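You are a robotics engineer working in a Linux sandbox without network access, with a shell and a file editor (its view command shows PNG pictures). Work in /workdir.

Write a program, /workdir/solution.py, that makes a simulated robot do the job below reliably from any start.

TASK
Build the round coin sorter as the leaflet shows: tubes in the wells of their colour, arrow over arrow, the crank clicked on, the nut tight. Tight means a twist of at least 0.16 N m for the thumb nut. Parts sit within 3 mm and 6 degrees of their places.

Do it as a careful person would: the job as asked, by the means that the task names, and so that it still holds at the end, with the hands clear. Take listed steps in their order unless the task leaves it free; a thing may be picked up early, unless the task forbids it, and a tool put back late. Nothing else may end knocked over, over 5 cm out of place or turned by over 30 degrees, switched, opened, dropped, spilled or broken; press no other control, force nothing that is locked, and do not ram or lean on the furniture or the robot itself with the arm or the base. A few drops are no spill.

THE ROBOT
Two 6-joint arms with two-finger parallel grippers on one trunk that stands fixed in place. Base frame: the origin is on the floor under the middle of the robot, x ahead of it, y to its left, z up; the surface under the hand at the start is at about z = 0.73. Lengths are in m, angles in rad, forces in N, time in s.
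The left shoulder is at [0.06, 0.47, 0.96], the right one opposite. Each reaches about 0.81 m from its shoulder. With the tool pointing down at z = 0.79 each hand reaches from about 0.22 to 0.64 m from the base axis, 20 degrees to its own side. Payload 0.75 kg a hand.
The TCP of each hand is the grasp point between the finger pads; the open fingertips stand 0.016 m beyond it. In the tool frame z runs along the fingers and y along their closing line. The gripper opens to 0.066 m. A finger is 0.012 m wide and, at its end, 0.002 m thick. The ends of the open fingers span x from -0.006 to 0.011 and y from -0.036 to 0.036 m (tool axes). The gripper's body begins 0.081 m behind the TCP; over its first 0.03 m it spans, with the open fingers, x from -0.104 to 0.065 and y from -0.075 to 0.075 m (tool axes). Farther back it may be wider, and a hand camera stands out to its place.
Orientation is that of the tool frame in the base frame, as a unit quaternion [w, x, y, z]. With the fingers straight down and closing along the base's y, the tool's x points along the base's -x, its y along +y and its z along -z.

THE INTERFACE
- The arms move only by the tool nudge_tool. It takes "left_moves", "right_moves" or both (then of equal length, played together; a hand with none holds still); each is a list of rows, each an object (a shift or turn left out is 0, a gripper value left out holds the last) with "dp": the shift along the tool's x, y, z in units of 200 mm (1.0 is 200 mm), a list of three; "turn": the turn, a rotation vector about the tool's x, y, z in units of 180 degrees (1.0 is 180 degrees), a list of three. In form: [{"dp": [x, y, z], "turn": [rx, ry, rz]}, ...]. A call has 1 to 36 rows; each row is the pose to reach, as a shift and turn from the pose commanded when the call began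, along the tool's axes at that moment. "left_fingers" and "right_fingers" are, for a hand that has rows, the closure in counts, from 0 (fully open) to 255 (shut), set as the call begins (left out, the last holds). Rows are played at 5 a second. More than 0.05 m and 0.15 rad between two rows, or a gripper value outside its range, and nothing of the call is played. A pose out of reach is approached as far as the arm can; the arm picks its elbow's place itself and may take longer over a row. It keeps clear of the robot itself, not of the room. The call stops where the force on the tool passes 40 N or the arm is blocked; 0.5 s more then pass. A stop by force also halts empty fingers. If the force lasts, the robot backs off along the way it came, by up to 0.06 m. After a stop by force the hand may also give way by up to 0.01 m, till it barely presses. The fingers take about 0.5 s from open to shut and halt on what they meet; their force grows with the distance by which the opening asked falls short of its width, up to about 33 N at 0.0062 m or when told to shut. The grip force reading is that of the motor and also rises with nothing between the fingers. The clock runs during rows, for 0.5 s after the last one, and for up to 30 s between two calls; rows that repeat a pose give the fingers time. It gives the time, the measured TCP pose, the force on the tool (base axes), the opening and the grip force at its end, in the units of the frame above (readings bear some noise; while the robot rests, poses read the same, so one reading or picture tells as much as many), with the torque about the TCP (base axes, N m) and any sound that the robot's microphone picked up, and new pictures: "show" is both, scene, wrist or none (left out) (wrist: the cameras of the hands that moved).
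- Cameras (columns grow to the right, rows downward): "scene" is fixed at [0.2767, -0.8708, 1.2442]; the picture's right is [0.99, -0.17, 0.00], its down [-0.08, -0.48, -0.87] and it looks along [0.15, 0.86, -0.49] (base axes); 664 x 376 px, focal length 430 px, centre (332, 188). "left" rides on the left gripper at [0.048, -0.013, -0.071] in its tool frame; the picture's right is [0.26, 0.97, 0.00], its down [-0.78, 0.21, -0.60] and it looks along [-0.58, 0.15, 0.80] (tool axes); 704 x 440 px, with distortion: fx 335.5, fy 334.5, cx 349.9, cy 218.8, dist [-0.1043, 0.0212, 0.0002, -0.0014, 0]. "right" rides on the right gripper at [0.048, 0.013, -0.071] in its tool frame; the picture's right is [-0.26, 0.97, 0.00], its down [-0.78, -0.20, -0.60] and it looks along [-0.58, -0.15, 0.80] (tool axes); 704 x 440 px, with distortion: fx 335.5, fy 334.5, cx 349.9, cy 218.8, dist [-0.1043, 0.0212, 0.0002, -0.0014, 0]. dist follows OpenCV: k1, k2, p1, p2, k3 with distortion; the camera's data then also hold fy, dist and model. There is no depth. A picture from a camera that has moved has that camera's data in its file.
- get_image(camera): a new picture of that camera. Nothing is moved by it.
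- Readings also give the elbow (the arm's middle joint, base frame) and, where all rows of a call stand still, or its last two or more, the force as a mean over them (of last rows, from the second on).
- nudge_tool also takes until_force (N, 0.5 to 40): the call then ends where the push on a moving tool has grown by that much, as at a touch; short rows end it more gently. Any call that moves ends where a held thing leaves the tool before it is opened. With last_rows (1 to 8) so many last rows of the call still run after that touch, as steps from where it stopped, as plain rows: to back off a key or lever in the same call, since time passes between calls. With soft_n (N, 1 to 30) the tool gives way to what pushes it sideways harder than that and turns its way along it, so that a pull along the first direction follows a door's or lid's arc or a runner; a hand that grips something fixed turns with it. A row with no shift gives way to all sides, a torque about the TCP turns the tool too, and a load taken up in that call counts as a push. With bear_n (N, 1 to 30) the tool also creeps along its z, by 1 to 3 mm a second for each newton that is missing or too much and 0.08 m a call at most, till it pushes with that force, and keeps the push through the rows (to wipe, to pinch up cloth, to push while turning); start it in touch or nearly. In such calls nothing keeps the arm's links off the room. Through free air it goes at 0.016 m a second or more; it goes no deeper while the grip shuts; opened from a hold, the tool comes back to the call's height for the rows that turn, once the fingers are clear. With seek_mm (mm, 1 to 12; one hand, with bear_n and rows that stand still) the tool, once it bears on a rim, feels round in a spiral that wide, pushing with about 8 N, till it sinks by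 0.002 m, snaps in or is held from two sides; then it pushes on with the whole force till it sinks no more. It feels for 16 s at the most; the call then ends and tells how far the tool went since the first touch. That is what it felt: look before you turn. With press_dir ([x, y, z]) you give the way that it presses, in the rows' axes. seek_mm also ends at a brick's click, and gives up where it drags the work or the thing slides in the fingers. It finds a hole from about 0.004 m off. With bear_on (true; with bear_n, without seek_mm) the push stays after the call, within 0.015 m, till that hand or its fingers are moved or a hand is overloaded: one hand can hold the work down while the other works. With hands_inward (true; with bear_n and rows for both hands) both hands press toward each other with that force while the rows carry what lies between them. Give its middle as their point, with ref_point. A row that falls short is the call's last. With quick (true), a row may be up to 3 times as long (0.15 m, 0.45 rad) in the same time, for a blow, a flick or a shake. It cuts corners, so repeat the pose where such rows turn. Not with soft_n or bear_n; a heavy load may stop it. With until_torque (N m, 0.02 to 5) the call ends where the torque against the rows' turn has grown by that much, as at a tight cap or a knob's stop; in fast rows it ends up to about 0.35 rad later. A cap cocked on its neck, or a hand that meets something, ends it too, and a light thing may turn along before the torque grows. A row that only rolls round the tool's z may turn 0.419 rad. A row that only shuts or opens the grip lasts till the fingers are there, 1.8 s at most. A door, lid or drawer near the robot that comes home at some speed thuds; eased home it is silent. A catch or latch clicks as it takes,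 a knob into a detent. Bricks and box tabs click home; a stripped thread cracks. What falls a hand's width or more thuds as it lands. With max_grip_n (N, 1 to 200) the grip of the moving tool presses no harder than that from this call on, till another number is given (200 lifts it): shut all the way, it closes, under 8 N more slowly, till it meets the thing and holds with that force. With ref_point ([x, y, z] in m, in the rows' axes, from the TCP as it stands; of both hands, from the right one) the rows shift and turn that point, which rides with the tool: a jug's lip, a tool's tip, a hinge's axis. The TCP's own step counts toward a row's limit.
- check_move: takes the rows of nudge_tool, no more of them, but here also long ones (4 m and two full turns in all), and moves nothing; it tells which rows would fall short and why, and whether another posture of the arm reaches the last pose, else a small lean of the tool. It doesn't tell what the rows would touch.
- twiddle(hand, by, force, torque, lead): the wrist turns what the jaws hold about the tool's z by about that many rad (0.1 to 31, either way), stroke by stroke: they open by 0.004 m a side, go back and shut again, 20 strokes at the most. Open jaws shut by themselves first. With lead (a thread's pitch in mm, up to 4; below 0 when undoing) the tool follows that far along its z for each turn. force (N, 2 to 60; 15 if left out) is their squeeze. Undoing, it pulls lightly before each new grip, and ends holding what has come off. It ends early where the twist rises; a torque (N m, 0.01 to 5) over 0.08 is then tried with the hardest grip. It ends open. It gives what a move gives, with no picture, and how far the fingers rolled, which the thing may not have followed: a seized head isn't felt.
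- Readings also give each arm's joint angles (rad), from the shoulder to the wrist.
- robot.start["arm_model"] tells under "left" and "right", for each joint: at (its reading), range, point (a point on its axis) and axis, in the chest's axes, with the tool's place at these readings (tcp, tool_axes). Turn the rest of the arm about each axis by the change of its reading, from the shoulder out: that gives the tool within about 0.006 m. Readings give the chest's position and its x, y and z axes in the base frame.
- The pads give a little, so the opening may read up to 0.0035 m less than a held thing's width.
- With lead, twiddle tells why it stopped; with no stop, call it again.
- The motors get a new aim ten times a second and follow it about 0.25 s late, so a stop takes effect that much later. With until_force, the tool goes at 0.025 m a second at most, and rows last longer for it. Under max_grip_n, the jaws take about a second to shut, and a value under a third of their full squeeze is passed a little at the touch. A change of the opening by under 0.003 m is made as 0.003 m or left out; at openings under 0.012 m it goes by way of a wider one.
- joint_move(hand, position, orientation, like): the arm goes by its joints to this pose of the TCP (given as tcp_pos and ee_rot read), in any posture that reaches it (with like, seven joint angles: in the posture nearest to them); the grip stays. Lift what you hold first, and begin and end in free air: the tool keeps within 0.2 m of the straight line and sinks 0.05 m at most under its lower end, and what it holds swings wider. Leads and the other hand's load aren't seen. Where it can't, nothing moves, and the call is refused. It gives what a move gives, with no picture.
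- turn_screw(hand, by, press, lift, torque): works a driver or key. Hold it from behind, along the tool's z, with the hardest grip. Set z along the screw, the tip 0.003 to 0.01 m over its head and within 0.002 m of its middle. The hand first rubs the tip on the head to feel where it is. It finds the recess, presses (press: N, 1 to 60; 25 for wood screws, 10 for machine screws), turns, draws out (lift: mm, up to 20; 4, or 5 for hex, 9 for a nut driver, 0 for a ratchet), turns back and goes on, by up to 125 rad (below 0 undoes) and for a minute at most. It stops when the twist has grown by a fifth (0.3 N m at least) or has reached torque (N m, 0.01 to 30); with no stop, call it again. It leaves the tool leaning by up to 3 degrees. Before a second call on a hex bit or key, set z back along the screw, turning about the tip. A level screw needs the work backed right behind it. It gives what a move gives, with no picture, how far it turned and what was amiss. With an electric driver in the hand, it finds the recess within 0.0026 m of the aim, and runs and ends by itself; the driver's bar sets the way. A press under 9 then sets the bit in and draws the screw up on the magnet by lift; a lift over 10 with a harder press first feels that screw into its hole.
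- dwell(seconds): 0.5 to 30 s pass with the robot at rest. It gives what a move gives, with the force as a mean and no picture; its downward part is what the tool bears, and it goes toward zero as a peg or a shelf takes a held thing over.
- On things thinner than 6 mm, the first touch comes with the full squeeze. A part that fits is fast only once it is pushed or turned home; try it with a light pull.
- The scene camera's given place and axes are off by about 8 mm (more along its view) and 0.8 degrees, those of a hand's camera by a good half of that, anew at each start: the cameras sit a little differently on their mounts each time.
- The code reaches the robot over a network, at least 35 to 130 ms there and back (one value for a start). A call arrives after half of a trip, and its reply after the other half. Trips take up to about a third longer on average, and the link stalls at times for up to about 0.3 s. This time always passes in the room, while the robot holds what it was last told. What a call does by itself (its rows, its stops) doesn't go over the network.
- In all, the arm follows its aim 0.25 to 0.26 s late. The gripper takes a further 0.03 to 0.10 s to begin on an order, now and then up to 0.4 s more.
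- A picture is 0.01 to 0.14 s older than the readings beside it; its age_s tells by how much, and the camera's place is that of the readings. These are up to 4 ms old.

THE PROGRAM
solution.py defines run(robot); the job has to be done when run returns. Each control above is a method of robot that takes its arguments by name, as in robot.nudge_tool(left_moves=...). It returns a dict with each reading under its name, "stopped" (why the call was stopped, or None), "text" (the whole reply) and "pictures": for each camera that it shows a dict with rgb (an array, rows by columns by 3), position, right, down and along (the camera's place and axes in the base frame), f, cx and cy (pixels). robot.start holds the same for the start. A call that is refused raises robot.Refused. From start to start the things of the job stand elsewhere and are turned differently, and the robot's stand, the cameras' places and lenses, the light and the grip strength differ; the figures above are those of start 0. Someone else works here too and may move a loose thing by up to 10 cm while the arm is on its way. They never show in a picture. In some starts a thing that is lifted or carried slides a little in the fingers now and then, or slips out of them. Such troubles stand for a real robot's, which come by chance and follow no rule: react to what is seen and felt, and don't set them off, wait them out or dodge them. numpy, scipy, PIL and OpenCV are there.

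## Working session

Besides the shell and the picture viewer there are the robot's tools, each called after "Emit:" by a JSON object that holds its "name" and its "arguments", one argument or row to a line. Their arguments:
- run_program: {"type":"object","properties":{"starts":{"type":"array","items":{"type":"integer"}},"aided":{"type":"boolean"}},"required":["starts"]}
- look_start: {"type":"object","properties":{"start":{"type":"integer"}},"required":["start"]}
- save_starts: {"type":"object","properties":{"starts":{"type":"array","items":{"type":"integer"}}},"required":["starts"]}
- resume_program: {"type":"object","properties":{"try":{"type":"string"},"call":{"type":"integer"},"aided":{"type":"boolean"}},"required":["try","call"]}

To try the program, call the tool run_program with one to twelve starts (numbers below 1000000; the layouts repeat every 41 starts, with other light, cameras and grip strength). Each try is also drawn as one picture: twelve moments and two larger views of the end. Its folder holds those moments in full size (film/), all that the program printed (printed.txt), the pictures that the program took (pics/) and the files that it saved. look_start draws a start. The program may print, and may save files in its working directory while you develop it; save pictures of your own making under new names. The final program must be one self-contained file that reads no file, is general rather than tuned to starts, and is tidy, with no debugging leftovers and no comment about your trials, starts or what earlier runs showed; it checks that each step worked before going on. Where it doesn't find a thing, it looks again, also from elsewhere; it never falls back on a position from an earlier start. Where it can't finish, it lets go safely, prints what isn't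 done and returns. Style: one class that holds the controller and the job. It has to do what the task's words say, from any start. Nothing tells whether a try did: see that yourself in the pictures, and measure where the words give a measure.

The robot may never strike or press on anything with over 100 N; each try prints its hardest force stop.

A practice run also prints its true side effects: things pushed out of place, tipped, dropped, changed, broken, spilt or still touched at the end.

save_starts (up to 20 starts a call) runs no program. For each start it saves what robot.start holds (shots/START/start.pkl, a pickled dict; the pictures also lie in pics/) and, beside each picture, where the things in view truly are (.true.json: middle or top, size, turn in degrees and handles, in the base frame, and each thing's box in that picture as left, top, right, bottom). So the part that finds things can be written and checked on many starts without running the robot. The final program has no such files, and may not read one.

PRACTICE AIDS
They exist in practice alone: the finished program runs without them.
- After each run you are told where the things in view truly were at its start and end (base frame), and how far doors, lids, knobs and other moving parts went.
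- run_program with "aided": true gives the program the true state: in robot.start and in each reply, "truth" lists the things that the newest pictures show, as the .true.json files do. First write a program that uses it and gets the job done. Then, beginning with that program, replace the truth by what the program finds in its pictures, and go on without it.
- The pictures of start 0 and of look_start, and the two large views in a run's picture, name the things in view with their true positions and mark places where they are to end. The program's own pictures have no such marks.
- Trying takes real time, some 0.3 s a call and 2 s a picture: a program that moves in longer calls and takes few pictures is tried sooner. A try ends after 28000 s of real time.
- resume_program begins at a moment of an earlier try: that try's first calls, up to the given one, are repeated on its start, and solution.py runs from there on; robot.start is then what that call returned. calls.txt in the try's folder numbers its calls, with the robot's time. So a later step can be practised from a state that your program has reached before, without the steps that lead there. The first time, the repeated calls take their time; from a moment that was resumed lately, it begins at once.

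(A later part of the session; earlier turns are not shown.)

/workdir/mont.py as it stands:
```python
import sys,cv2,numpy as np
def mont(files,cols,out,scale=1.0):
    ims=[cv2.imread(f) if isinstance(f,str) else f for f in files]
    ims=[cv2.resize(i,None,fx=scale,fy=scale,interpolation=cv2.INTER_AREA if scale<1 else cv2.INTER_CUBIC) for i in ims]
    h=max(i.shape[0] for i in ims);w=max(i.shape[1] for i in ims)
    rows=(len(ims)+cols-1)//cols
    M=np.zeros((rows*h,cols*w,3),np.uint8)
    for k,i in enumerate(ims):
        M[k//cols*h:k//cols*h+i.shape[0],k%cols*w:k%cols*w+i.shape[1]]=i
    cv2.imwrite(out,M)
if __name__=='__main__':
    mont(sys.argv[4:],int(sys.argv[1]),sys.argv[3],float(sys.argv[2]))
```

```bash
cd /workdir; ls runs; cut -c1-150 runs/004*/printed.txt
```

```text
002_start1
003_start0
004_start0
0  left [0.31 0.33 1.  ] err [0.6 0.1 0.1] [0.57 1.03 0.  ] None 2.3 [9.5, -6.4, 3.4] 1.9s []
1 base right [ 0.439 -0.051  0.862] err [-1.5  0.6  2.8] [-0.34  0.34  0.  ] None 4.1 [-13.1, -12.4, -0.1] 3.3s []
2 base right [ 0.452 -0.066  0.835] err [-1.2  2.5  6.8] [-0.11 -0.03  0.13] None 5.9 [2.7, 4.2, 5.3] 3.3s []
3 base right [ 0.446 -0.082  0.862] err [ -2.6  -1.2 -16.7] [-1.54  1.54 -0.13] None 7.6 [15.3, 16.2, -3.3] 2.9s []
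4 base right [ 0.413 -0.116  0.895] err [ -2.    0.4 -12. ] [-1.53  1.55  0.  ] None 9.1 [12.1, 12.2, -1.0] 3.0s []
5 base right [ 0.464 -0.077  0.846] err [ 1.3 -1.3  2.9] [-0.01  0.37 -0.24] None 10.9 [4.6, 2.6, 2.4] 3.2s []
6 base right [ 0.473 -0.072  0.847] err [ 1.  -1.9  3.1] [-0.12  0.51 -0.43] None 13.2 [-3.9, -4.3, 2.5] 3.4s []
7 base right [ 0.476 -0.07   0.867] err [ -1.3  -3.  -18. ] [-1.73  1.65 -0.14] None 15.4 [15.4, 17.2, -2.3] 3.6s []
8 base right [ 0.463 -0.073  0.866] err [ -3.1  -1.1 -15.1] [-1.79  1.49 -0.39] None 17.7 [10.9, 14.7, -3.5] 3.3s []
9 base right [ 0.453 -0.08   0.822] err [ -2.7  -1.5 -12.5] [-1.32  1.45 -0.03] None 19.4 [9.3, 12.2, -5.9] 2.8s []
10 base right [ 0.447 -0.092  0.881] err [ -1.6   0.  -12. ] [-1.16  1.31  0.4 ] None 20.9 [6.9, 7.9, -6.1] 2.9s []
11 base right [ 0.479 -0.071  0.847] err [-2.   0.8  2.3] [-0.21  0.1   0.68] None 23.7 [-16.3, -17.6, -1.9] 4.0s []
12 base right [ 0.466 -0.065  0.818] err [-0.7 -0.3 -3.2] [-0.76  0.65  0.44] None 27.4 [-15.2, -13.8, -1.3] 4.9s []
skip base [ 0.47128063 -0.05610684  0.82780844] 0.637734011712535
skip base [ 0.45675324 -0.03977333  0.8643689 ] 0.5983525983398821
13 plate right [ 0.49  -0.279  0.852] err [ -1.9   1.1 -10.5] [-0.79  2.    0.26] None 29.8 [14.6, 7.8, -3.8] 3.8s []
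14 plate right [ 0.518 -0.279  0.835] err [-0.4  2.7  3.2] [ 0.37  0.36 -0.31] None 31.8 [-20.0, -7.5, 0.3] 2.8s []
15 plate right [ 0.508 -0.289  0.835] err [ -3.7  -0.8 -13.2] [-0.75  2.03 -0.58] None 34.4 [17.4, 7.3, -4.3] 3.0s []
16 plate right [ 0.506 -0.289  0.835] err [ -3.   -1.7 -10.7] [-0.71  1.97 -0.75] None 37.1 [13.2, 7.1, -4.2] 3.9s []
17 plate right [ 0.492 -0.295  0.833] err [-4.   0.8 -8.1] [-0.27  1.51 -0.31] None 39.3 [10.8, 8.9, -4.8] 2.7s []
18 plate right [ 0.515 -0.342  0.842] err [-2.   2.   3.4] [0.08 0.24 0.36] None 42.6 [-10.1, -1.7, 1.1] 4.1s []
19 plate right [ 0.454 -0.303  0.837] err [-3.   0.3 -6.3] [-0.24  1.73  0.22] None 45.6 [11.9, 4.2, -4.1] 4.5s []
20 nut right [ 0.509 -0.414  0.805] err [-1.3  3.   2.2] [0.11 0.2  0.41] None 48.9 [-12.1, -1.0, 0.9] 4.1s []
21 nut right [ 0.523 -0.427  0.786] err [-1.8  2.6  3.6] [ 0.39  0.17 -0.42] None 51.6 [-16.4, -1.6, 2.6] 3.3s []
22 nut right [ 0.505 -0.439  0.785] err [-4.5  3.5 -9.3] [0.13 2.11 0.4 ] None 54.4 [12.7, 0.6, -5.6] 3.5s []
23 ring right [ 0.314 -0.39   0.839] err [0.9 0.5 0.1] [ 0.06  0.71 -0.07] None 56.7 [9.2, 2.5, -6.1] 3.5s []
24 ring right [ 0.353 -0.376  0.838] err [-1.3  0.7  3.7] [ 0.51 -0.15  0.02] None 58.5 [-11.2, -4.2, 0.6] 2.7s []
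25 ring right [ 0.329 -0.401  0.84 ] err [-1.7  1.6  0.9] [-0.25  0.8   0.27] None 61.8 [9.4, 5.0, -2.9] 4.1s []
26 ring right [ 0.312 -0.391  0.818] err [-0.5  0.1  1.1] [-0.3   0.62 -0.19] None 65.0 [4.2, 3.0, -6.3] 3.7s []
27 crank right [ 0.36  -0.253  0.798] err [-0.8  0.6  4.9] [ 0.23  0.06 -0.16] None 66.8 [-5.2, -7.6, 2.8] 3.1s []
28 crank right [ 0.382 -0.264  0.801] err [-1.3  1.5  5.4] [-0.1   0.06  0.25] None 69.5 [-8.0, -4.2, 2.0] 3.3s []
29 crank right [ 0.377 -0.253  0.801] err [-0.6 -0.7  5.1] [-0.03  0.18 -0.04] None 72.1 [-6.7, -6.3, 2.6] 3.3s []
30 crank right [ 0.369 -0.253  0.801] err [-3.8 -1.1 -4.8] [-0.81  1.42  0.33] None 74.6 [7.3, 5.4, -5.4] 3.5s []
31 crank right [ 0.33  -0.257  0.815] err [-0.4 -1.  -1.5] [-1.14  0.96 -0.05] None 76.3 [9.3, 6.1, -5.8] 3.3s []
32 collar right [ 0.297 -0.248  0.787] err [-1.3  0.3  6.5] [ 0.35 -0.28  0.04] None 78.1 [-7.9, -5.6, 1.8] 2.7s []
33 collar right [ 0.296 -0.238  0.786] err [ 0.2 -0.1  5.3] [ 0.05 -0.08 -0.18] None 81.0 [-5.5, -8.9, 3.0] 3.7s []
34 fing right [ 0.38 -0.2   0.86] err [-5.4 -2.6 -8.9] [-1.24  1.74  0.24] None 84.2 [-1.5, 0.9, -5.8] 3.8s []
35 fing right [ 0.38 -0.2   0.86] err [-4.7 -2.7 -8.3] [-1.31  1.59  0.35] None 86.3 [3.7, 3.8, -4.6] 3.1s []
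36 fing right [ 0.38 -0.2   0.86] err [-4.  -2.3 -7.9] [-1.23  1.38  0.24] None 88.3 [-0.1, 0.3, -5.9] 3.2s []
37 fing right [ 0.38 -0.2   0.86] err [-3.8 -2.  -7.4] [-1.13  1.42  0.24] None 90.4 [2.6, 2.5, -3.6] 3.1s []
38 fing right [ 0.38 -0.2   0.86] err [-3.7 -1.9 -6.9] [-1.09  1.31  0.35] None 92.4 [4.9, 5.3, -3.1] 3.4s []
39 fing right [ 0.38 -0.2   0.86] err [-3.6 -1.9 -6.6] [-0.98  1.35  0.35] None 94.7 [5.4, 5.4, -2.9] 3.8s []
40  right [ 0.3  -0.35  0.95] err [-1.1  1.3  0.3] [-0.11  0.46  0.57] None 96.8 [9.5, 5.5, -0.1] 2.2s []
41 tubes left [0.332 0.231 0.932] err [-3.1  2.6  2.5] [ 0.44  0.21 -0.27] None 98.6 [-9.1, 8.3, -1.7] 3.8s []
42 tubes left [0.364 0.227 0.904] err [-0.4  1.4  2.9] [-0.09  0.21  0.39] None 100.9 [-12.4, 9.7, -1.4] 3.3s []
43 tubes left [0.351 0.26  0.884] err [-1.2 -0.1 -5.4] [1.2  1.44 0.29] None 103.3 [10.4, -10.1, -2.2] 3.4s []
44 tubes left [0.352 0.253 0.905] err [-0.2  1.1 -4.8] [1.27 1.24 0.55] None 106.0 [9.5, -9.2, -1.2] 3.6s []
45 tubes left [0.339 0.265 0.902] err [ 0.2  0.6 -2.5] [ 0.98  0.77 -0.05] None 108.5 [8.0, -9.1, -1.9] 3.2s []
46 tubes left [0.357 0.281 0.88 ] err [-1.4  0.9  2.3] [ 0.09  0.07 -0.39] None 112.1 [-10.7, 6.0, -1.3] 4.4s []
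47 pillars left [0.528 0.205 0.89 ] err [-1.9  1.2  0.3] [ 0.32  0.32 -0.16] None 114.2 [-19.0, 11.1, -1.8] 3.6s []
48 pillars left [0.518 0.175 0.874] err [-1.2  2.5  1.2] [0.28 0.56 0.06] None 116.7 [-7.9, 5.5, 1.3] 3.7s []
49 pillars left [0.499 0.19  0.854] err [ -4.    1.5 -14.9] [ 1.38  1.92 -0.12] None 118.4 [13.4, -10.2, -4.1] 2.8s []
50 pillars left [0.512 0.159 0.872] err [-1.2  2.3  0. ] [ 0.43  0.38 -0.24] None 120.6 [-17.7, 13.1, -2.0] 3.6s []
51 wheel left [0.53 0.3  0.84] err [ -1.8   0.6 -12.4] [ 0.45  1.25 -0.15] None 122.5 [5.3, -2.7, -3.2] 3.3s []
52 wheel left [0.531 0.311 0.83 ] err [ -3.9   1.7 -15.3] [0.35 2.5  0.5 ] None 125.1 [15.9, -5.0, -4.4] 4.0s []
53 wheel left [0.541 0.316 0.83 ] err [ -4.6  -0.6 -14.5] [ 0.6   2.07 -0.25] None 128.0 [11.7, -5.6, -4.2] 4.1s []
54 wheel left [0.517 0.314 0.838] err [ -3.2  -0.  -11.1] [0.55 1.76 0.15] None 130.4 [12.6, -6.4, -4.5] 2.9s []
55 wheel left [0.531 0.342 0.855] err [-2.7 -0.6  1. ] [ 0.16  0.32 -0.49] None 133.9 [-16.0, 4.2, -0.7] 3.7s []
56 base left [ 0.411 -0.007  0.895] err [-0.8  3.8 -0.2] [ 0.4   0.31 -0.25] None 136.9 [-14.4, 20.4, -2.4] 3.8s []
57 base left [ 0.418 -0.01   0.864] err [-2.7  2.8 -7.3] [ 1.29  0.7  -0.36] None 138.2 [9.1, -13.0, 2.0] 1.9s []
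58 base left [ 0.369 -0.022  0.936] err [ -0.8   2.7 -21.6] [ 2.06  1.13 -0.22] None 139.8 [3.3, -5.1, -2.7] 2.8s []
59 fing left [0.33 0.05 0.88] err [ -3.6   3.8 -17. ] [ 2.23  0.98 -0.05] None 142.1 [9.8, -17.1, -1.6] 3.1s []
60 fing left [0.33 0.05 0.88] err [ -3.6   4.5 -16.8] [ 2.02  1.34 -0.21] None 144.2 [10.5, -16.0, -1.5] 3.2s []
61 fing left [0.33 0.05 0.88] err [ -3.5   4.6 -16.5] [ 1.97  1.23 -0.21] None 146.2 [6.5, -11.3, -3.3] 3.0s []
62 fing left [0.33 0.05 0.88] err [ -3.3   4.5 -16.2] [ 1.97  1.23 -0.21] None 148.3 [4.6, -8.1, -3.0] 2.9s []
63 fing left [0.33 0.05 0.88] err [ -3.3   4.6 -15.9] [ 1.81  1.18 -0.21] None 150.3 [8.3, -12.9, -1.3] 3.0s []
64 fing left [0.33 0.05 0.88] err [ -3.4   4.7 -15.7] [ 1.81  1.18 -0.21] None 152.6 [7.1, -11.3, -2.4] 3.6s []
65 fr0 0 left [0.36 0.02 0.88] err [-2.4  2.9  0.4] [ 0.72  0.36 -0.07] None 153.8 [-11.5, 15.8, -1.2] 1.3s []
66 fr0 1 left [0.361 0.02  0.88 ] err [-2.8  2.   0.6] [ 0.57  0.31 -0.08] None 154.9 [-11.6, 16.3, -0.9] 0.8s []
67 fr0 2 left [0.362 0.02  0.88 ] err [-3.4  2.2  0.1] [ 0.57  0.31 -0.08] None 155.9 [-12.0, 15.6, -1.3] 1.0s []
68 fr0 3 left [0.363 0.02  0.88 ] err [-2.7  1.8  0.3] [ 0.57  0.31 -0.08] None 157.0 [-11.9, 17.1, -1.1] 1.1s []
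69 fr0 4 left [0.364 0.02  0.88 ] err [-2.3  1.4  0.3] [ 0.57  0.31 -0.08] None 158.0 [-11.6, 16.9, -1.2] 0.9s []
70 fr0 6 left [0.366 0.02  0.88 ] err [-2.7  1.6  0.2] [ 0.57  0.31 -0.08] None 159.1 [-12.0, 16.6, -1.0] 1.0s []
71 fr0 8 left [0.368 0.02  0.88 ] err [-2.2  1.   0.6] [ 0.57  0.31 -0.08] None 160.1 [-12.5, 17.2, -1.9] 1.5s []
72 fr0 7 left [0.367 0.02  0.88 ] err [-1.   0.9  0.8] [ 0.57  0.31 -0.08] None 161.1 [-9.5, 13.0, -0.7] 0.8s []
73 fr0 6 left [0.366 0.02  0.88 ] err [0.  0.9 0.7] [ 0.57  0.31 -0.08] None 162.2 [0.3, 0.2, 1.8] 0.9s []
74 fr0 5 left [0.365 0.02  0.88 ] err [0.7 1.1 0.2] [ 0.57  0.31 -0.08] None 163.2 [5.2, -7.0, 4.5] 0.9s []
75 fr0 4 left [0.364 0.02  0.88 ] err [ 1.4  1.8 -1.3] [ 0.78  0.46 -0.08] None 164.3 [5.9, -7.3, 3.9] 0.9s []
76 fr0 2 left [0.362 0.02  0.88 ] err [ 1.7  2.2 -2.8] [ 0.93  0.51 -0.07] None 165.3 [6.6, -8.9, 2.9] 0.9s []
77 fr0 0 left [0.36 0.02 0.88] err [ 1.2  3.1 -6.4] [ 1.35  0.81 -0.07] None 166.3 [7.6, -11.4, 3.6] 0.9s []
78 fr0 -2 left [0.358 0.02  0.88 ] err [ 0.8  3.1 -8.2] [ 1.4   0.91 -0.08] None 167.4 [8.6, -12.6, 0.8] 0.8s []
79 fr0 -4 left [0.356 0.02  0.88 ] err [  0.8   3.4 -10.2] [ 1.55  0.96 -0.07] None 168.4 [9.9, -13.4, 1.1] 0.9s []
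80 fr0 -2 left [0.358 0.02  0.88 ] err [ -1.3   3.4 -10.2] [ 1.55  0.96 -0.07] None 169.5 [0.7, -0.7, -2.8] 1.7s []
81 fr0 0 left [0.36 0.02 0.88] err [-3.1  3.3 -9.9] [ 1.55  0.96 -0.07] None 170.7 [-3.0, 4.0, -3.5] 1.1s []
82 fr1 0 left [0.36 0.02 0.88] err [-2.9  3.2 -9.8] [ 1.4   0.91 -0.08] None 171.8 [-3.7, 5.0, -2.6] 0.9s []
83 fr1 1 left [0.36  0.021 0.88 ] err [-2.8  2.1 -9.5] [ 1.4   0.91 -0.08] None 172.8 [-3.0, 4.1, -2.7] 0.9s []
84 fr1 2 left [0.36  0.022 0.88 ] err [-2.2  1.3 -9.4] [ 1.4   0.91 -0.08] None 173.9 [7.0, -12.2, 0.1] 0.8s []
85 fr1 3 left [0.36  0.023 0.88 ] err [ -2.3   1.6 -10.7] [ 1.55  0.96 -0.07] None 174.9 [9.5, -14.3, 1.2] 1.0s []
86 fr1 4 left [0.36  0.024 0.88 ] err [ -2.    1.7 -11.5] [ 1.76  1.11 -0.07] None 175.9 [8.9, -15.2, -0.4] 0.8s []
87 fr1 6 left [0.36  0.026 0.88 ] err [ -2.8   1.3 -13.7] [ 1.97  1.26 -0.07] None 177.1 [9.7, -16.7, -0.1] 1.1s []
88 fr1 8 left [0.36  0.028 0.88 ] err [ -2.9   2.2 -17.1] [ 2.18  1.41 -0.08] None 178.2 [11.8, -18.8, -1.3] 0.7s []
89 fr1 7 left [0.36  0.027 0.88 ] err [ -2.9   3.3 -17. ] [ 2.18  1.41 -0.08] None 179.2 [11.2, -17.5, -1.8] 1.4s []
90 fr1 6 left [0.36  0.026 0.88 ] err [ -2.8   4.4 -16.7] [ 2.18  1.41 -0.08] None 180.3 [1.1, -0.8, -4.6] 0.9s []
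91 fr1 5 left [0.36  0.025 0.88 ] err [ -2.9   5.1 -16.2] [ 2.13  1.3  -0.17] None 181.3 [-2.5, 4.8, -5.4] 0.9s []
92 fr1 4 left [0.36  0.024 0.88 ] err [ -1.8   4.7 -14. ] [ 1.81  1.21 -0.08] None 182.4 [-3.1, 4.0, -4.4] 0.7s []
93 fr1 2 left [0.36  0.022 0.88 ] err [ -0.8   4.2 -10.6] [ 1.55  0.96 -0.07] None 183.4 [-5.7, 10.0, -5.1] 0.6s []
94 fr1 0 left [0.36 0.02 0.88] err [-0.3  3.9 -7.2] [ 1.19  0.76 -0.08] None 184.5 [-7.2, 12.2, -3.2] 0.6s []
95 fr1 -2 left [0.36  0.018 0.88 ] err [ 0.3  4.2 -4.2] [ 0.93  0.51 -0.07] None 185.5 [-8.4, 13.7, -1.9] 0.6s []
96 fr1 -4 left [0.36  0.016 0.88 ] err [ 0.1  3.9 -1.3] [ 0.72  0.36 -0.07] None 186.6 [-10.5, 16.9, -1.4] 0.6s []
97 fr1 -2 left [0.36  0.018 0.88 ] err [ 0.1  1.7 -1.2] [ 0.72  0.36 -0.07] None 187.7 [-6.0, 9.1, -0.2] 0.7s []
98 fr1 0 left [0.36 0.02 0.88] err [-0.2  0.5 -2.2] [ 0.93  0.51 -0.07] None 188.7 [5.7, -8.3, 5.0] 1.3s []
99 fr2 0 left [0.36 0.02 0.88] err [-0.3  0.7 -2.5] [ 0.93  0.51 -0.07] None 189.7 [5.6, -7.8, 3.4] 0.7s []
100 fr2 1 left [0.36  0.02  0.881] err [-0.4  0.8 -3.7] [ 0.93  0.51 -0.07] None 190.8 [1.9, -1.8, 0.6] 0.8s []
101 fr2 2 left [0.36  0.02  0.882] err [-0.5  1.  -4.9] [ 0.93  0.51 -0.07] None 191.8 [4.5, -7.0, 1.2] 0.7s []
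102 fr2 3 left [0.36  0.02  0.883] err [-0.6  1.2 -6. ] [ 0.93  0.51 -0.07] None 192.9 [-0.5, 0.8, -1.4] 0.6s []
103 fr2 4 left [0.36  0.02  0.884] err [-0.8  1.7 -7.2] [ 0.98  0.61 -0.08] None 193.9 [-0.9, 0.1, -1.7] 0.6s []
104 fr2 6 left [0.36  0.02  0.886] err [-1.1  2.1 -8.9] [ 1.19  0.76 -0.08] None 194.9 [2.4, -2.9, -2.2] 0.6s []
105 fr2 8 left [0.36  0.02  0.888] err [ -1.6   2.7 -10.7] [ 1.35  0.81 -0.07] None 196.0 [3.1, -4.2, -2.2] 0.6s []
106 fr2 7 left [0.36  0.02  0.887] err [-1.6  2.7 -9.5] [ 1.35  0.81 -0.07] None 197.0 [-1.4, 0.8, -2.6] 0.7s []
107 fr2 6 left [0.36  0.02  0.886] err [-1.5  2.6 -8.4] [ 1.35  0.81 -0.07] None 198.1 [0.2, -0.4, -2.0] 1.1s []
108 fr2 5 left [0.36  0.02  0.885] err [-1.5  2.5 -7.2] [ 1.35  0.81 -0.07] None 199.1 [-2.8, 5.1, -1.6] 1.5s []
109 fr2 4 left [0.36  0.02  0.884] err [-1.5  2.5 -6.2] [ 1.35  0.81 -0.07] None 200.2 [1.5, -3.1, 0.5] 0.9s []
110 fr2 2 left [0.36  0.02  0.882] err [-0.9  1.6 -4.3] [ 1.14  0.66 -0.07] None 201.2 [3.8, -6.7, 1.9] 0.9s []
111 fr2 0 left [0.36 0.02 0.88] err [-0.7  1.4 -2.4] [ 0.98  0.61 -0.08] None 202.3 [4.0, -7.3, 3.0] 0.8s []
112 fr2 -2 left [0.36  0.02  0.878] err [-0.6  1.1 -1.7] [ 0.88  0.41 -0.07] None 203.3 [4.8, -8.5, 2.6] 0.8s []
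113 fr2 -4 left [0.36  0.02  0.876] err [0.  0.3 0. ] [ 0.57  0.31 -0.08] None 204.4 [4.1, -6.3, 3.4] 0.8s []
114 fr2 -2 left [0.36  0.02  0.878] err [-0.2  0.7 -2.5] [ 0.57  0.31 -0.08] None 205.4 [3.6, -4.2, 1.2] 0.8s []
115 fr2 0 left [0.36 0.02 0.88] err [-0.6  1.4 -4.5] [ 0.93  0.51 -0.07] None 206.5 [-2.5, 4.5, -1.6] 0.9s []
```

```bash
cd /workdir; cat > sh.py <<'E'
import pickle,sys,cv2,numpy as np
from mont import mont
L=pickle.load(open(sys.argv[1],'rb'))
ims=[]
for a in sys.argv[4:]:
    i=int(a);e=L[i];im=e['o']['pictures'][e['h']]['rgb'][:,:,::-1].copy()
    cv2.putText(im,a,(5,20),0,0.7,(0,255,255),2);ims.append(im)
mont(ims,int(sys.argv[2]),'v/m.png',float(sys.argv[3]))
E
python3 sh.py runs/004_start0/log.pkl 3 0.9 2 9 12 14 17 19 21 22 25
```

```text
(no output)
```

View /workdir/v/m.png

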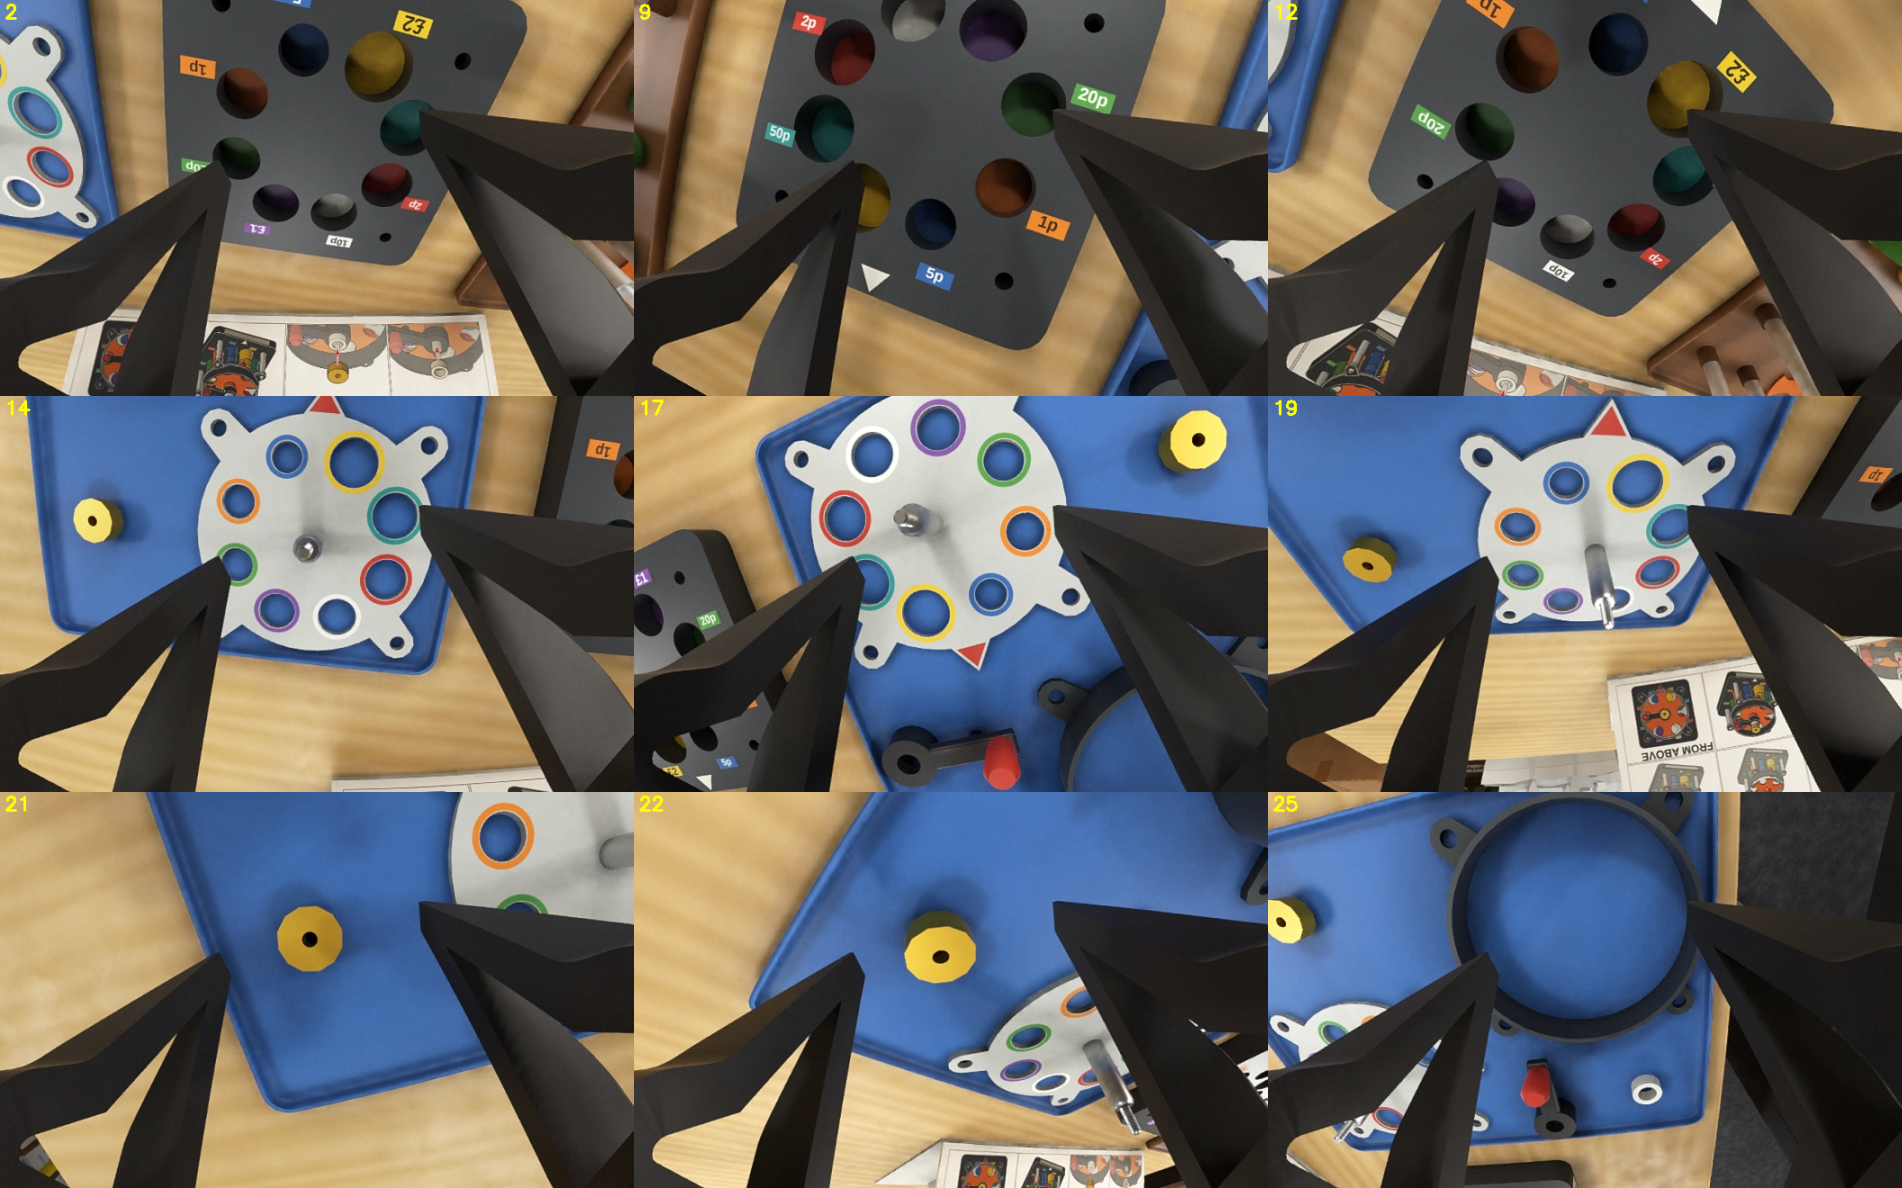

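```bash
cd /workdir; python3 sh.py runs/004_start0/log.pkl 3 0.9 27 28 31 32 43 49 50 53 54
```

```text
(no output)
```

View /workdir/v/m.png

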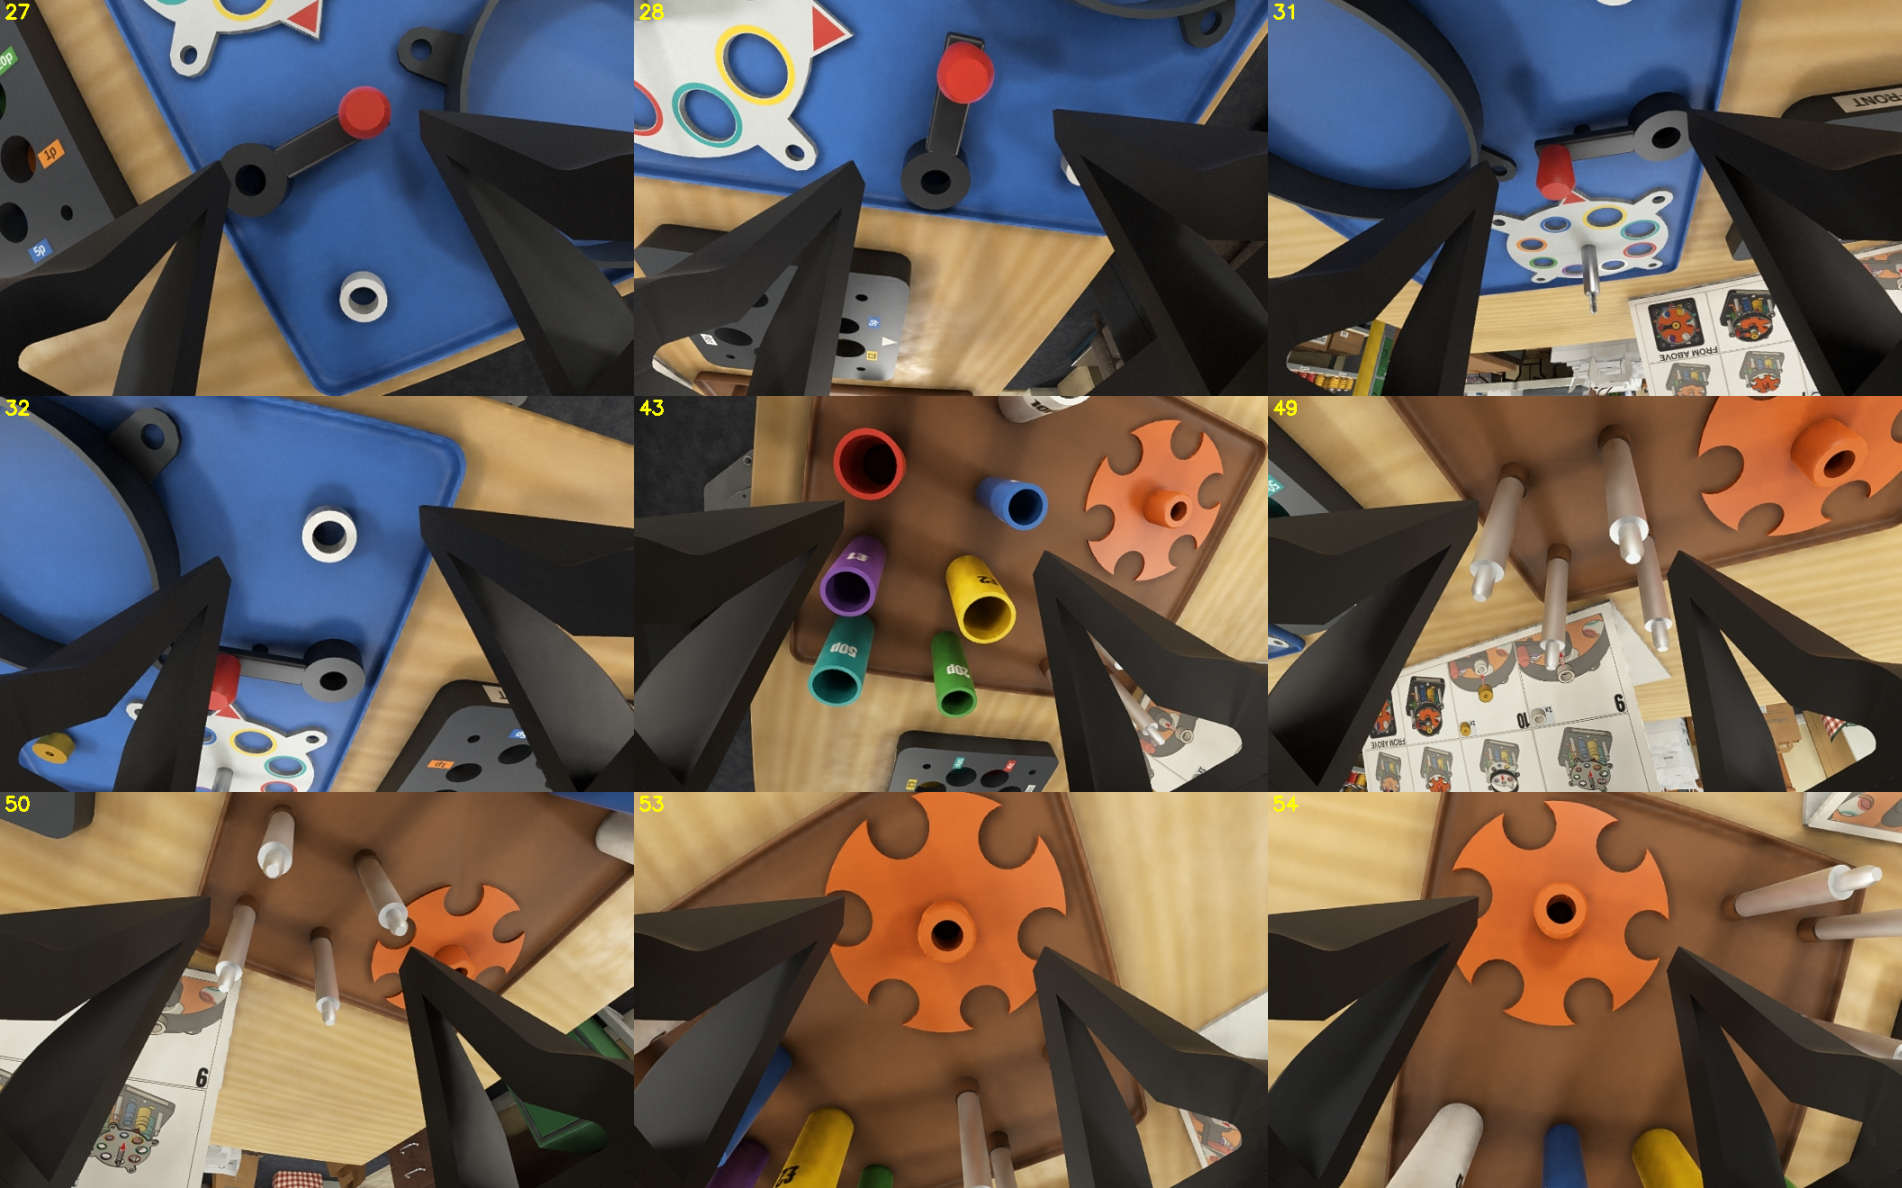

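```bash
cd /workdir; cat > kin.py <<'E'
import numpy as np
from scipy.spatial.transform import Rotation as Rot
def rv(w): return Rot.from_rotvec(w).as_matrix()
def Rq(q): return Rot.from_quat([q[1],q[2],q[3],q[0]]).as_matrix()
class Arm:
    def __init__(s,m,chest):
        J=[0,1,3,4,5,6]
        s.at=np.array(m['at'])[J]; s.pt=np.array(m['point'])[J]+chest; s.ax=np.array(m['axis'])[J]
        s.ax/=np.linalg.norm(s.ax,axis=1)[:,None]
        s.tcp=np.array(m['tcp'])+chest; s.R=Rot.from_matrix(np.array(m['tool_axes']).T).as_matrix()
    def fk(s,q):
        R=np.eye(3);t=np.zeros(3);ax=[];pt=[]
        for i in range(6):
            ax.append(R@s.ax[i]);pt.append(R@s.pt[i]+t)
            Ri=rv(s.ax[i]*(q[i]-s.at[i])); t=t+R@(s.pt[i]-Ri@s.pt[i]); R=R@Ri
        p=R@s.tcp+t; ax=np.array(ax);pt=np.array(pt)
        return p,R@s.R,np.vstack([np.cross(ax,p-pt).T,ax.T])
    def ik(s,p,R,q):
        q=q.copy()
        for _ in range(30):
            p0,R0,J=s.fk(q); e=np.r_[p-p0,Rot.from_matrix(R@R0.T).as_rotvec()]
            q+=np.linalg.solve(J.T@J+1e-8*np.eye(6),J.T@e)
        return q
E
python3 - <<'E'
import pickle,numpy as np
from kin import *
np.set_printoptions(suppress=True,linewidth=200,precision=1)
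S=pickle.load(open('shots/0/start.pkl','rb'));L=pickle.load(open('runs/004_start0/log.pkl','rb'))
A={h:Arm(S['arm_model'][h],np.array(S['chest position'])) for h in('left','right')}
pq={}
for i,e in enumerate(L):
    h=e['h'];o=e['o'];q=np.array(o[h+'_joint angles'])[[0,1,3,4,5,6]]
    p,R,J=A[h].fk(q); qc=A[h].ik(e['p'],e['R'],q)
    tau=J.T@np.r_[o[h+'_contact_force'],o[h+'_wrist_torque']]
    d=np.sign(qc-pq.get(h,qc));pq[h]=qc
    if i<34 or 40<i<60 or 64<i<99:print(i,h[0],(p-o[h+'_tcp_pos'])*1000 if i<6 else '',''.join('-0+'[int(x)+1] for x in d),'cmd-q',(qc-q)*1000,'tau',np.round(tau*10,1))
E
```

```text
0 l [ 0.3 -0.5  0.4] 000000 cmd-q [ -0.  -17.   18.3   0.5 -22.9   1.1] tau [  2.5  -1.6 -36.6   0.9 -19.1   0.2]
1 r [ 0.2 -0.3 -0.3] 000000 cmd-q [ -2.9  -4.   16.1   2.6 -20.9  -3.7] tau [ 7.6 15.5 41.3  2.6 33.6  0.5]
2 r [0.6 0.  0.4] -++--- cmd-q [ -4.6   2.   20.3   2.2 -20.9  -2.9] tau [  5.  -32.  -24.7   2.9  -6.1   0.5]
3 r [0.4 0.  0.7] --+-+- cmd-q [ -1.3 -37.8  16.2  -0.1 -13.9  -4. ] tau [  3.   -7.1 -51.2   0.5 -44.3   0. ]
4 r [ 0.3 -0.2  0.3] --++-- cmd-q [ -2.6 -32.6  16.9   0.2 -20.1  -1.9] tau [  0.3  -4.3 -46.8  -0.2 -29.8  -0.2]
5 r [0.  0.1 0.4] ++--+- cmd-q [  4.3  -4.4  19.6  -3.3 -19.9   0.8] tau [ -8.3 -15.6 -15.   -2.2  -6.1   0.6]
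6 r  ++--+- cmd-q [  5.4  -3.7  20.4  -5.6 -22.9   3.1] tau [-3.4 -4.3  9.3  0.2 15.6  0.3]
7 r  +-+--- cmd-q [  3.7 -41.6  20.1  -4.7 -19.2   5.3] tau [  9.3  -9.  -49.2  -1.5 -42.2   0.1]
8 r  --+--- cmd-q [ -4.  -33.6  14.6  -2.2 -25.   -1.4] tau [ 15.    3.3 -42.3  -0.8 -28.8  -0.5]
9 r  --+--- cmd-q [ -0.2 -25.   11.1 -43.3 -19.4  40.4] tau [  9.5  13.  -32.7   0.4 -15.8   1.1]
10 r  --+++- cmd-q [ -1.4 -24.9  10.1 -19.1 -12.3  22.8] tau [  5.8  19.9 -16.9  -0.8 -14.8  -0.8]
11 r  ++-+++ cmd-q [-2.8  3.6  2.   0.4 -9.7 10.6] tau [-6.8 34.  61.3  0.7 44.3 -1. ]
12 r  -+-+++ cmd-q [ -0.4 -24.   36.3   2.  -28.3   8.7] tau [ 6.2 33.4 46.2  1.2 36.6 -0.5]
13 r  --++-+ cmd-q [ -3.5 -34.4  22.3  -0.2 -24.9   1.6] tau [  6.2   1.6 -41.5   1.6 -30.3  -0.7]
14 r  -+--+- cmd-q [ -1.   -1.6  14.6  -8.9 -16.5  -1.9] tau [ 3.7 20.6 50.3  2.6 36.4  0. ]
15 r  +-+--- cmd-q [ -0.5 -36.2  15.3  -7.1 -17.3  -2.3] tau [ -0.4  -1.7 -46.5  -3.2 -34.6   0.4]
16 r  +-+--- cmd-q [  2.8 -29.5  15.1 -16.6 -22.4   7.3] tau [  5.5   3.  -39.2  -2.  -25.1   1.1]
17 r  --+--- cmd-q [ -4.2 -16.9   4.9 -26.7 -12.6  15.1] tau [ 17.    6.6 -36.5  -0.2 -19.2   0.9]
18 r  -+-+++ cmd-q [ -5.    7.7  -1.7  -0.7 -10.5   1. ] tau [ 5.8  4.5 29.8 -1.8 18.3 -0.7]
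19 r  +-+--+ cmd-q [  0.4 -18.3   9.  -12.  -18.9  11.6] tau [ -3.6   5.4 -34.2  -0.6 -18.4   0.2]
20 r  -+-+++ cmd-q [-5.1  4.7 -0.6 -2.1 -8.1  1.9] tau [ 3.3 11.2 40.1 -0.  20.9 -0.7]
21 r  -+-++- cmd-q [-2.7  9.4 -5.4 -8.9 -7.5 -4.8] tau [-0.4 12.  44.  -0.  28.6  0.2]
22 r  --++-- cmd-q [ -5.  -25.3  11.6   1.2 -21.1  -3.4] tau [ -0.9   4.7 -35.1   1.4 -21.2  -0.2]
23 r  +-+-++ cmd-q [  2.9  -9.1  13.2  -4.8 -15.3   5.5] tau [ -1.1   1.2 -31.8   0.1 -23.8   0. ]
24 r  ++--++ cmd-q [ 1.4 12.9 -5.4 -5.6 -3.5  7.2] tau [-2.1  8.4 39.2 -0.2 17.4  0.1]
25 r  +-+--- cmd-q [ -5.2  -3.5   9.1  -8.5 -21.2   7.9] tau [  6.1  -1.2 -34.8  -0.5 -18.    0.2]
26 r  +-+--+ cmd-q [ -1.6   6.4   9.4 -78.5  -4.2  79.1] tau [ 3.9  9.4 -9.3 -2.  -4.2 -0.8]
27 r  ++-++- cmd-q [ -0.5  16.6  -0.3 -29.8  -6.9  28.2] tau [-9.1  2.2 30.9  4.  10.5 -0.6]
28 r  -+-++- cmd-q [ -5.8  14.6   0.8   0.8 -17.5  -0. ] tau [ 3.5  2.  28.4  0.1 13.7 -0.3]
29 r  ++--++ cmd-q [  1.9  12.3   2.1  -2.6 -17.1   4.1] tau [-5.3  4.5 31.3 -1.7 19.4 -0.2]
30 r  --++-+ cmd-q [ -2.2 -14.2   5.   -2.5 -17.4   5.2] tau [  1.    8.6 -23.7  -0.4 -15.2  -0.3]
31 r  +-+--+ cmd-q [  0.9 -10.1  13.1 -30.2 -25.6  34.6] tau [ -5.    7.1 -30.4  -2.7 -11.8   0.8]
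32 r  -+-++- cmd-q [-2.9 23.7 -7.5  2.  -8.3 -2.6] tau [ 4.8  6.7 34.9  0.8 15.9 -0.4]
33 r  ++--+- cmd-q [  1.6  15.9   0.9  -5.6 -11.9   3.6] tau [-8.4  4.3 35.5  2.7 18.1  0.7]
41 l  ++-+-+ cmd-q [ -1.1  11.4  -4.8   5.1 -12.6  -1.6] tau [-0.4  8.7 41.9 -4.  23.3 -0.4]
42 l  ++--+- cmd-q [ 4.   5.6 -1.1 -3.5 -6.9 -2.6] tau [ 0.2 10.  44.5  1.2 23.4 -0. ]
43 l  +-+--- cmd-q [ -3.7 -27.   15.7  -3.  -22.4  -3.4] tau [  6.2  -0.3 -43.1   1.4 -25.6   0.6]
44 l  +-+--- cmd-q [  1.9 -22.2  15.8  -7.5 -22.1   6.3] tau [  4.3  -0.2 -39.7  -4.1 -21.7   0.8]
45 l  --+--- cmd-q [ -0.2 -11.9   9.1  -9.1 -18.1  14.4] tau [  8.1   2.6 -34.6  -1.6 -16.6  -0.3]
46 l  -+-+++ cmd-q [ -0.5   7.8  -0.5   1.1 -10.4   5.9] tau [ 3.4 10.5 44.5 -0.1 20.9 -1. ]
47 l  -+-+++ cmd-q [-1.7  2.7 -3.   1.3 -5.7  2.8] tau [-1.5 21.2 57.8  0.7 40.1  0.1]
48 l  ++--++ cmd-q [  2.    1.6   2.2  -0.3 -14.1   1.6] tau [-1.5  2.  20.2 -1.5 20.3 -0.4]
49 l  --++-- cmd-q [ -1.9 -31.3   9.8   2.9 -17.6  -2.4] tau [  6.9   4.8 -41.    2.5 -27.    0.3]
50 l  ++--++ cmd-q [  0.6   0.1   0.3   2.6 -10.2   3.2] tau [-3.8 27.7 59.9 -2.4 41.2 -0.5]
51 l  --+++- cmd-q [ -0.8 -28.5   8.4   0.5  -3.7   3.9] tau [  3.8   4.4 -13.8   0.7 -16.5  -0.1]
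52 l  +-+--- cmd-q [  4.2 -40.4  16.6 -10.2 -19.9   3. ] tau [ -2.5   0.6 -39.   -1.5 -31.1   0.5]
53 l  +-+--- cmd-q [ -4.9 -34.5   9.2  -4.7 -12.3   3.9] tau [  8.3   2.1 -33.3   0.6 -26.    0.2]
54 l  +-+--- cmd-q [ -2.9 -24.5   7.5 -23.4 -12.8  18.4] tau [  6.8   6.1 -37.1  -0.8 -17.4   1.2]
55 l  -+-+++ cmd-q [-3.5  4.5 -4.8  1.2 -6.9  5.3] tau [ 1.6 17.  51.6 -0.6 29.3 -0.6]
56 l  ++--++ cmd-q [  3.5   9.9 -15.2  -2.1  -2.5   6.4] tau [-3.1 26.4 61.6  0.1 46.2 -0. ]
57 l  --+--- cmd-q [ -1.2 -12.9   4.2   2.5 -16.1   4.1] tau [  3.  -24.7 -45.7   1.  -28.2  -0.1]
58 l  +---++ cmd-q [  1.4 -33.4  -5.2   2.6  -2.7   4.3] tau [  0.1  11.9  -5.1   0.7 -12.4  -0.3]
59 l  --++-- cmd-q [ -4.8 -34.2  -2.2   7.2  -7.2  -5.3] tau [  4.7  -7.4 -52.2   0.9 -35.5   0.1]
65 l  -+---- cmd-q [ -0.7   4.1  -7.    0.9 -11.9  -0.8] tau [ 4.2 20.8 56.7  1.  37.8  0.1]
66 l  -+-++- cmd-q [ -2.3   4.2  -4.8   1.  -10.2  -2.4] tau [ 3.3 17.5 55.   1.  36.8 -0. ]
67 l  -+-++- cmd-q [-3.9  4.3 -7.7  1.2 -8.5 -3. ] tau [ 7.2 19.5 55.1  1.8 36.  -0.1]
68 l  -+-++- cmd-q [ -4.4   3.5  -2.6   1.3 -10.7  -2.7] tau [ 1.9 18.7 57.   0.3 37.9  0.3]
69 l  -+-++- cmd-q [ -4.    0.7   0.5   1.5 -14.   -2.3] tau [ 0.9 19.5 56.7 -0.2 37.6  0.3]
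70 l  -+-++- cmd-q [ -3.2   1.1  -0.5   1.8 -13.4  -2.5] tau [ 3.5 18.1 55.5  0.9 37.3 -0. ]
71 l  -+-++- cmd-q [ -3.3   0.5   3.5   2.1 -15.8  -1.7] tau [ 3.7 23.4 60.   0.7 38.9 -0.2]
72 l  +-+--+ cmd-q [ -1.7  -3.7   9.5   1.9 -17.6  -0.1] tau [ 3.1 13.4 42.8  0.3 29.  -0.2]
73 l  +-+--+ cmd-q [ -0.2  -5.9  13.5   1.8 -19.4   1.5] tau [-2.  -9.8 -5.5 -1.3 -0.3 -0. ]
74 l  +-+--+ cmd-q [  1.4  -8.1  15.5   1.6 -21.2   3.1] tau [ -1.6 -29.1 -35.2  -1.3 -15.7  -0.3]
75 l  +-+--+ cmd-q [  3.  -10.3  16.5   1.5 -21.    4.7] tau [ -3.8 -25.3 -34.1  -1.7 -15.8  -0.4]
76 l  +-+--+ cmd-q [  4.1 -14.7  17.3   1.2 -22.5   4. ] tau [ -2.2 -20.9 -35.3  -1.3 -18.4  -0.3]
77 l  +-+--+ cmd-q [  4.3 -18.9  13.    0.9 -20.9   6.2] tau [  0.6 -27.7 -45.6  -0.3 -24.2  -0.2]
78 l  +-+--+ cmd-q [  3.5 -23.2  14.7   0.6 -20.3   5.5] tau [ -0.2 -14.4 -41.9  -0.6 -27.1  -0.6]
79 l  +-+--+ cmd-q [  3.7 -25.4  14.2   0.3 -18.7   5.8] tau [ -4.1 -16.7 -46.3  -1.7 -29.2  -0.4]
80 l  -+-++- cmd-q [  0.5 -21.2   6.7   0.6 -15.3   2.5] tau [-0.7 13.   4.5 -0.7 -2.7 -0.4]
81 l  -+-++- cmd-q [ -2.7 -16.9  -1.    0.9 -11.9  -0.8] tau [ 1.4 22.5 23.8  0.3  9.5  0.1]
82 l  +++--+ cmd-q [ -2.7 -16.9   0.    0.9 -11.9  -0.8] tau [ 1.2 17.8 23.7  0.6 11.   0.5]
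83 l  --++-- cmd-q [ -1.7 -20.1   5.8   1.  -16.5  -1.8] tau [ 1.1 17.1 20.5  0.5  8.5  0.1]
84 l  --++-- cmd-q [ -2.8 -23.3  11.5   1.1 -19.1  -1.9] tau [  5.1 -11.5 -38.4   1.4 -26.4  -0.1]
85 l  --++-- cmd-q [ -2.9 -26.4  14.2   1.2 -19.6  -1. ] tau [ -0.1 -18.2 -48.6  -0.6 -30.7   0.2]
86 l  --++-- cmd-q [ -1.9 -29.6  15.9   1.3 -20.1  -0.1] tau [  5.7 -10.5 -45.4   1.7 -31.6   0.1]
87 l  --++-- cmd-q [ -4.1 -33.8  19.1   1.5 -22.1  -2.3] tau [  6.6 -13.7 -51.3   1.8 -34.8  -0. ]
88 l  --++-- cmd-q [ -2.3 -40.   16.1   1.7 -22.   -2.5] tau [  3.7 -11.1 -57.2   1.1 -40.7   0.3]
89 l  ++--++ cmd-q [ -1.2 -36.9   8.6   1.6 -19.6  -1.4] tau [  2.3  -7.2 -51.7   0.6 -37.8   0.5]
90 l  ++--++ cmd-q [ -0.1 -32.8   3.1   1.5 -15.1  -0.3] tau [-2.5 22.4  9.  -1.1 -3.  -0. ]
91 l  ++--++ cmd-q [  1.  -29.7  -0.5   1.4 -12.6   0.8] tau [-3.7 32.5 30.2 -1.4  9.8  0.4]
92 l  ++--++ cmd-q [  2.1 -26.6   0.9   1.3 -12.1   1.9] tau [ 1.9 26.4 25.8  0.4  8.7 -0.2]
93 l  ++--++ cmd-q [  2.2 -18.3  -0.5   1.1 -12.1   4.1] tau [-4.2 34.1 44.3 -1.4 19.9 -0.4]
94 l  ++--++ cmd-q [  2.3 -11.9   0.    0.9 -11.9   4.2] tau [-4.  25.6 45.5 -1.8 24.7 -0.4]
95 l  ++--++ cmd-q [  4.4  -5.5  -0.6   0.7 -11.7   6.4] tau [-3.3 19.9 46.7 -1.4 28.5 -0.2]
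96 l  ++--++ cmd-q [  3.5  -1.   -3.4   0.5 -10.5   4.5] tau [-3.1 20.4 55.6 -1.  36.3 -0.3]
97 l  --++-- cmd-q [  1.4  -7.5   9.4   0.7 -15.7   2.4] tau [-0.2  8.  28.7 -0.1 19.8 -0.1]
98 l  --++-- cmd-q [ -0.7 -13.9  18.    0.9 -20.9   0.2] tau [ -0.5 -31.9 -39.6  -0.  -17.4  -0.3]
```

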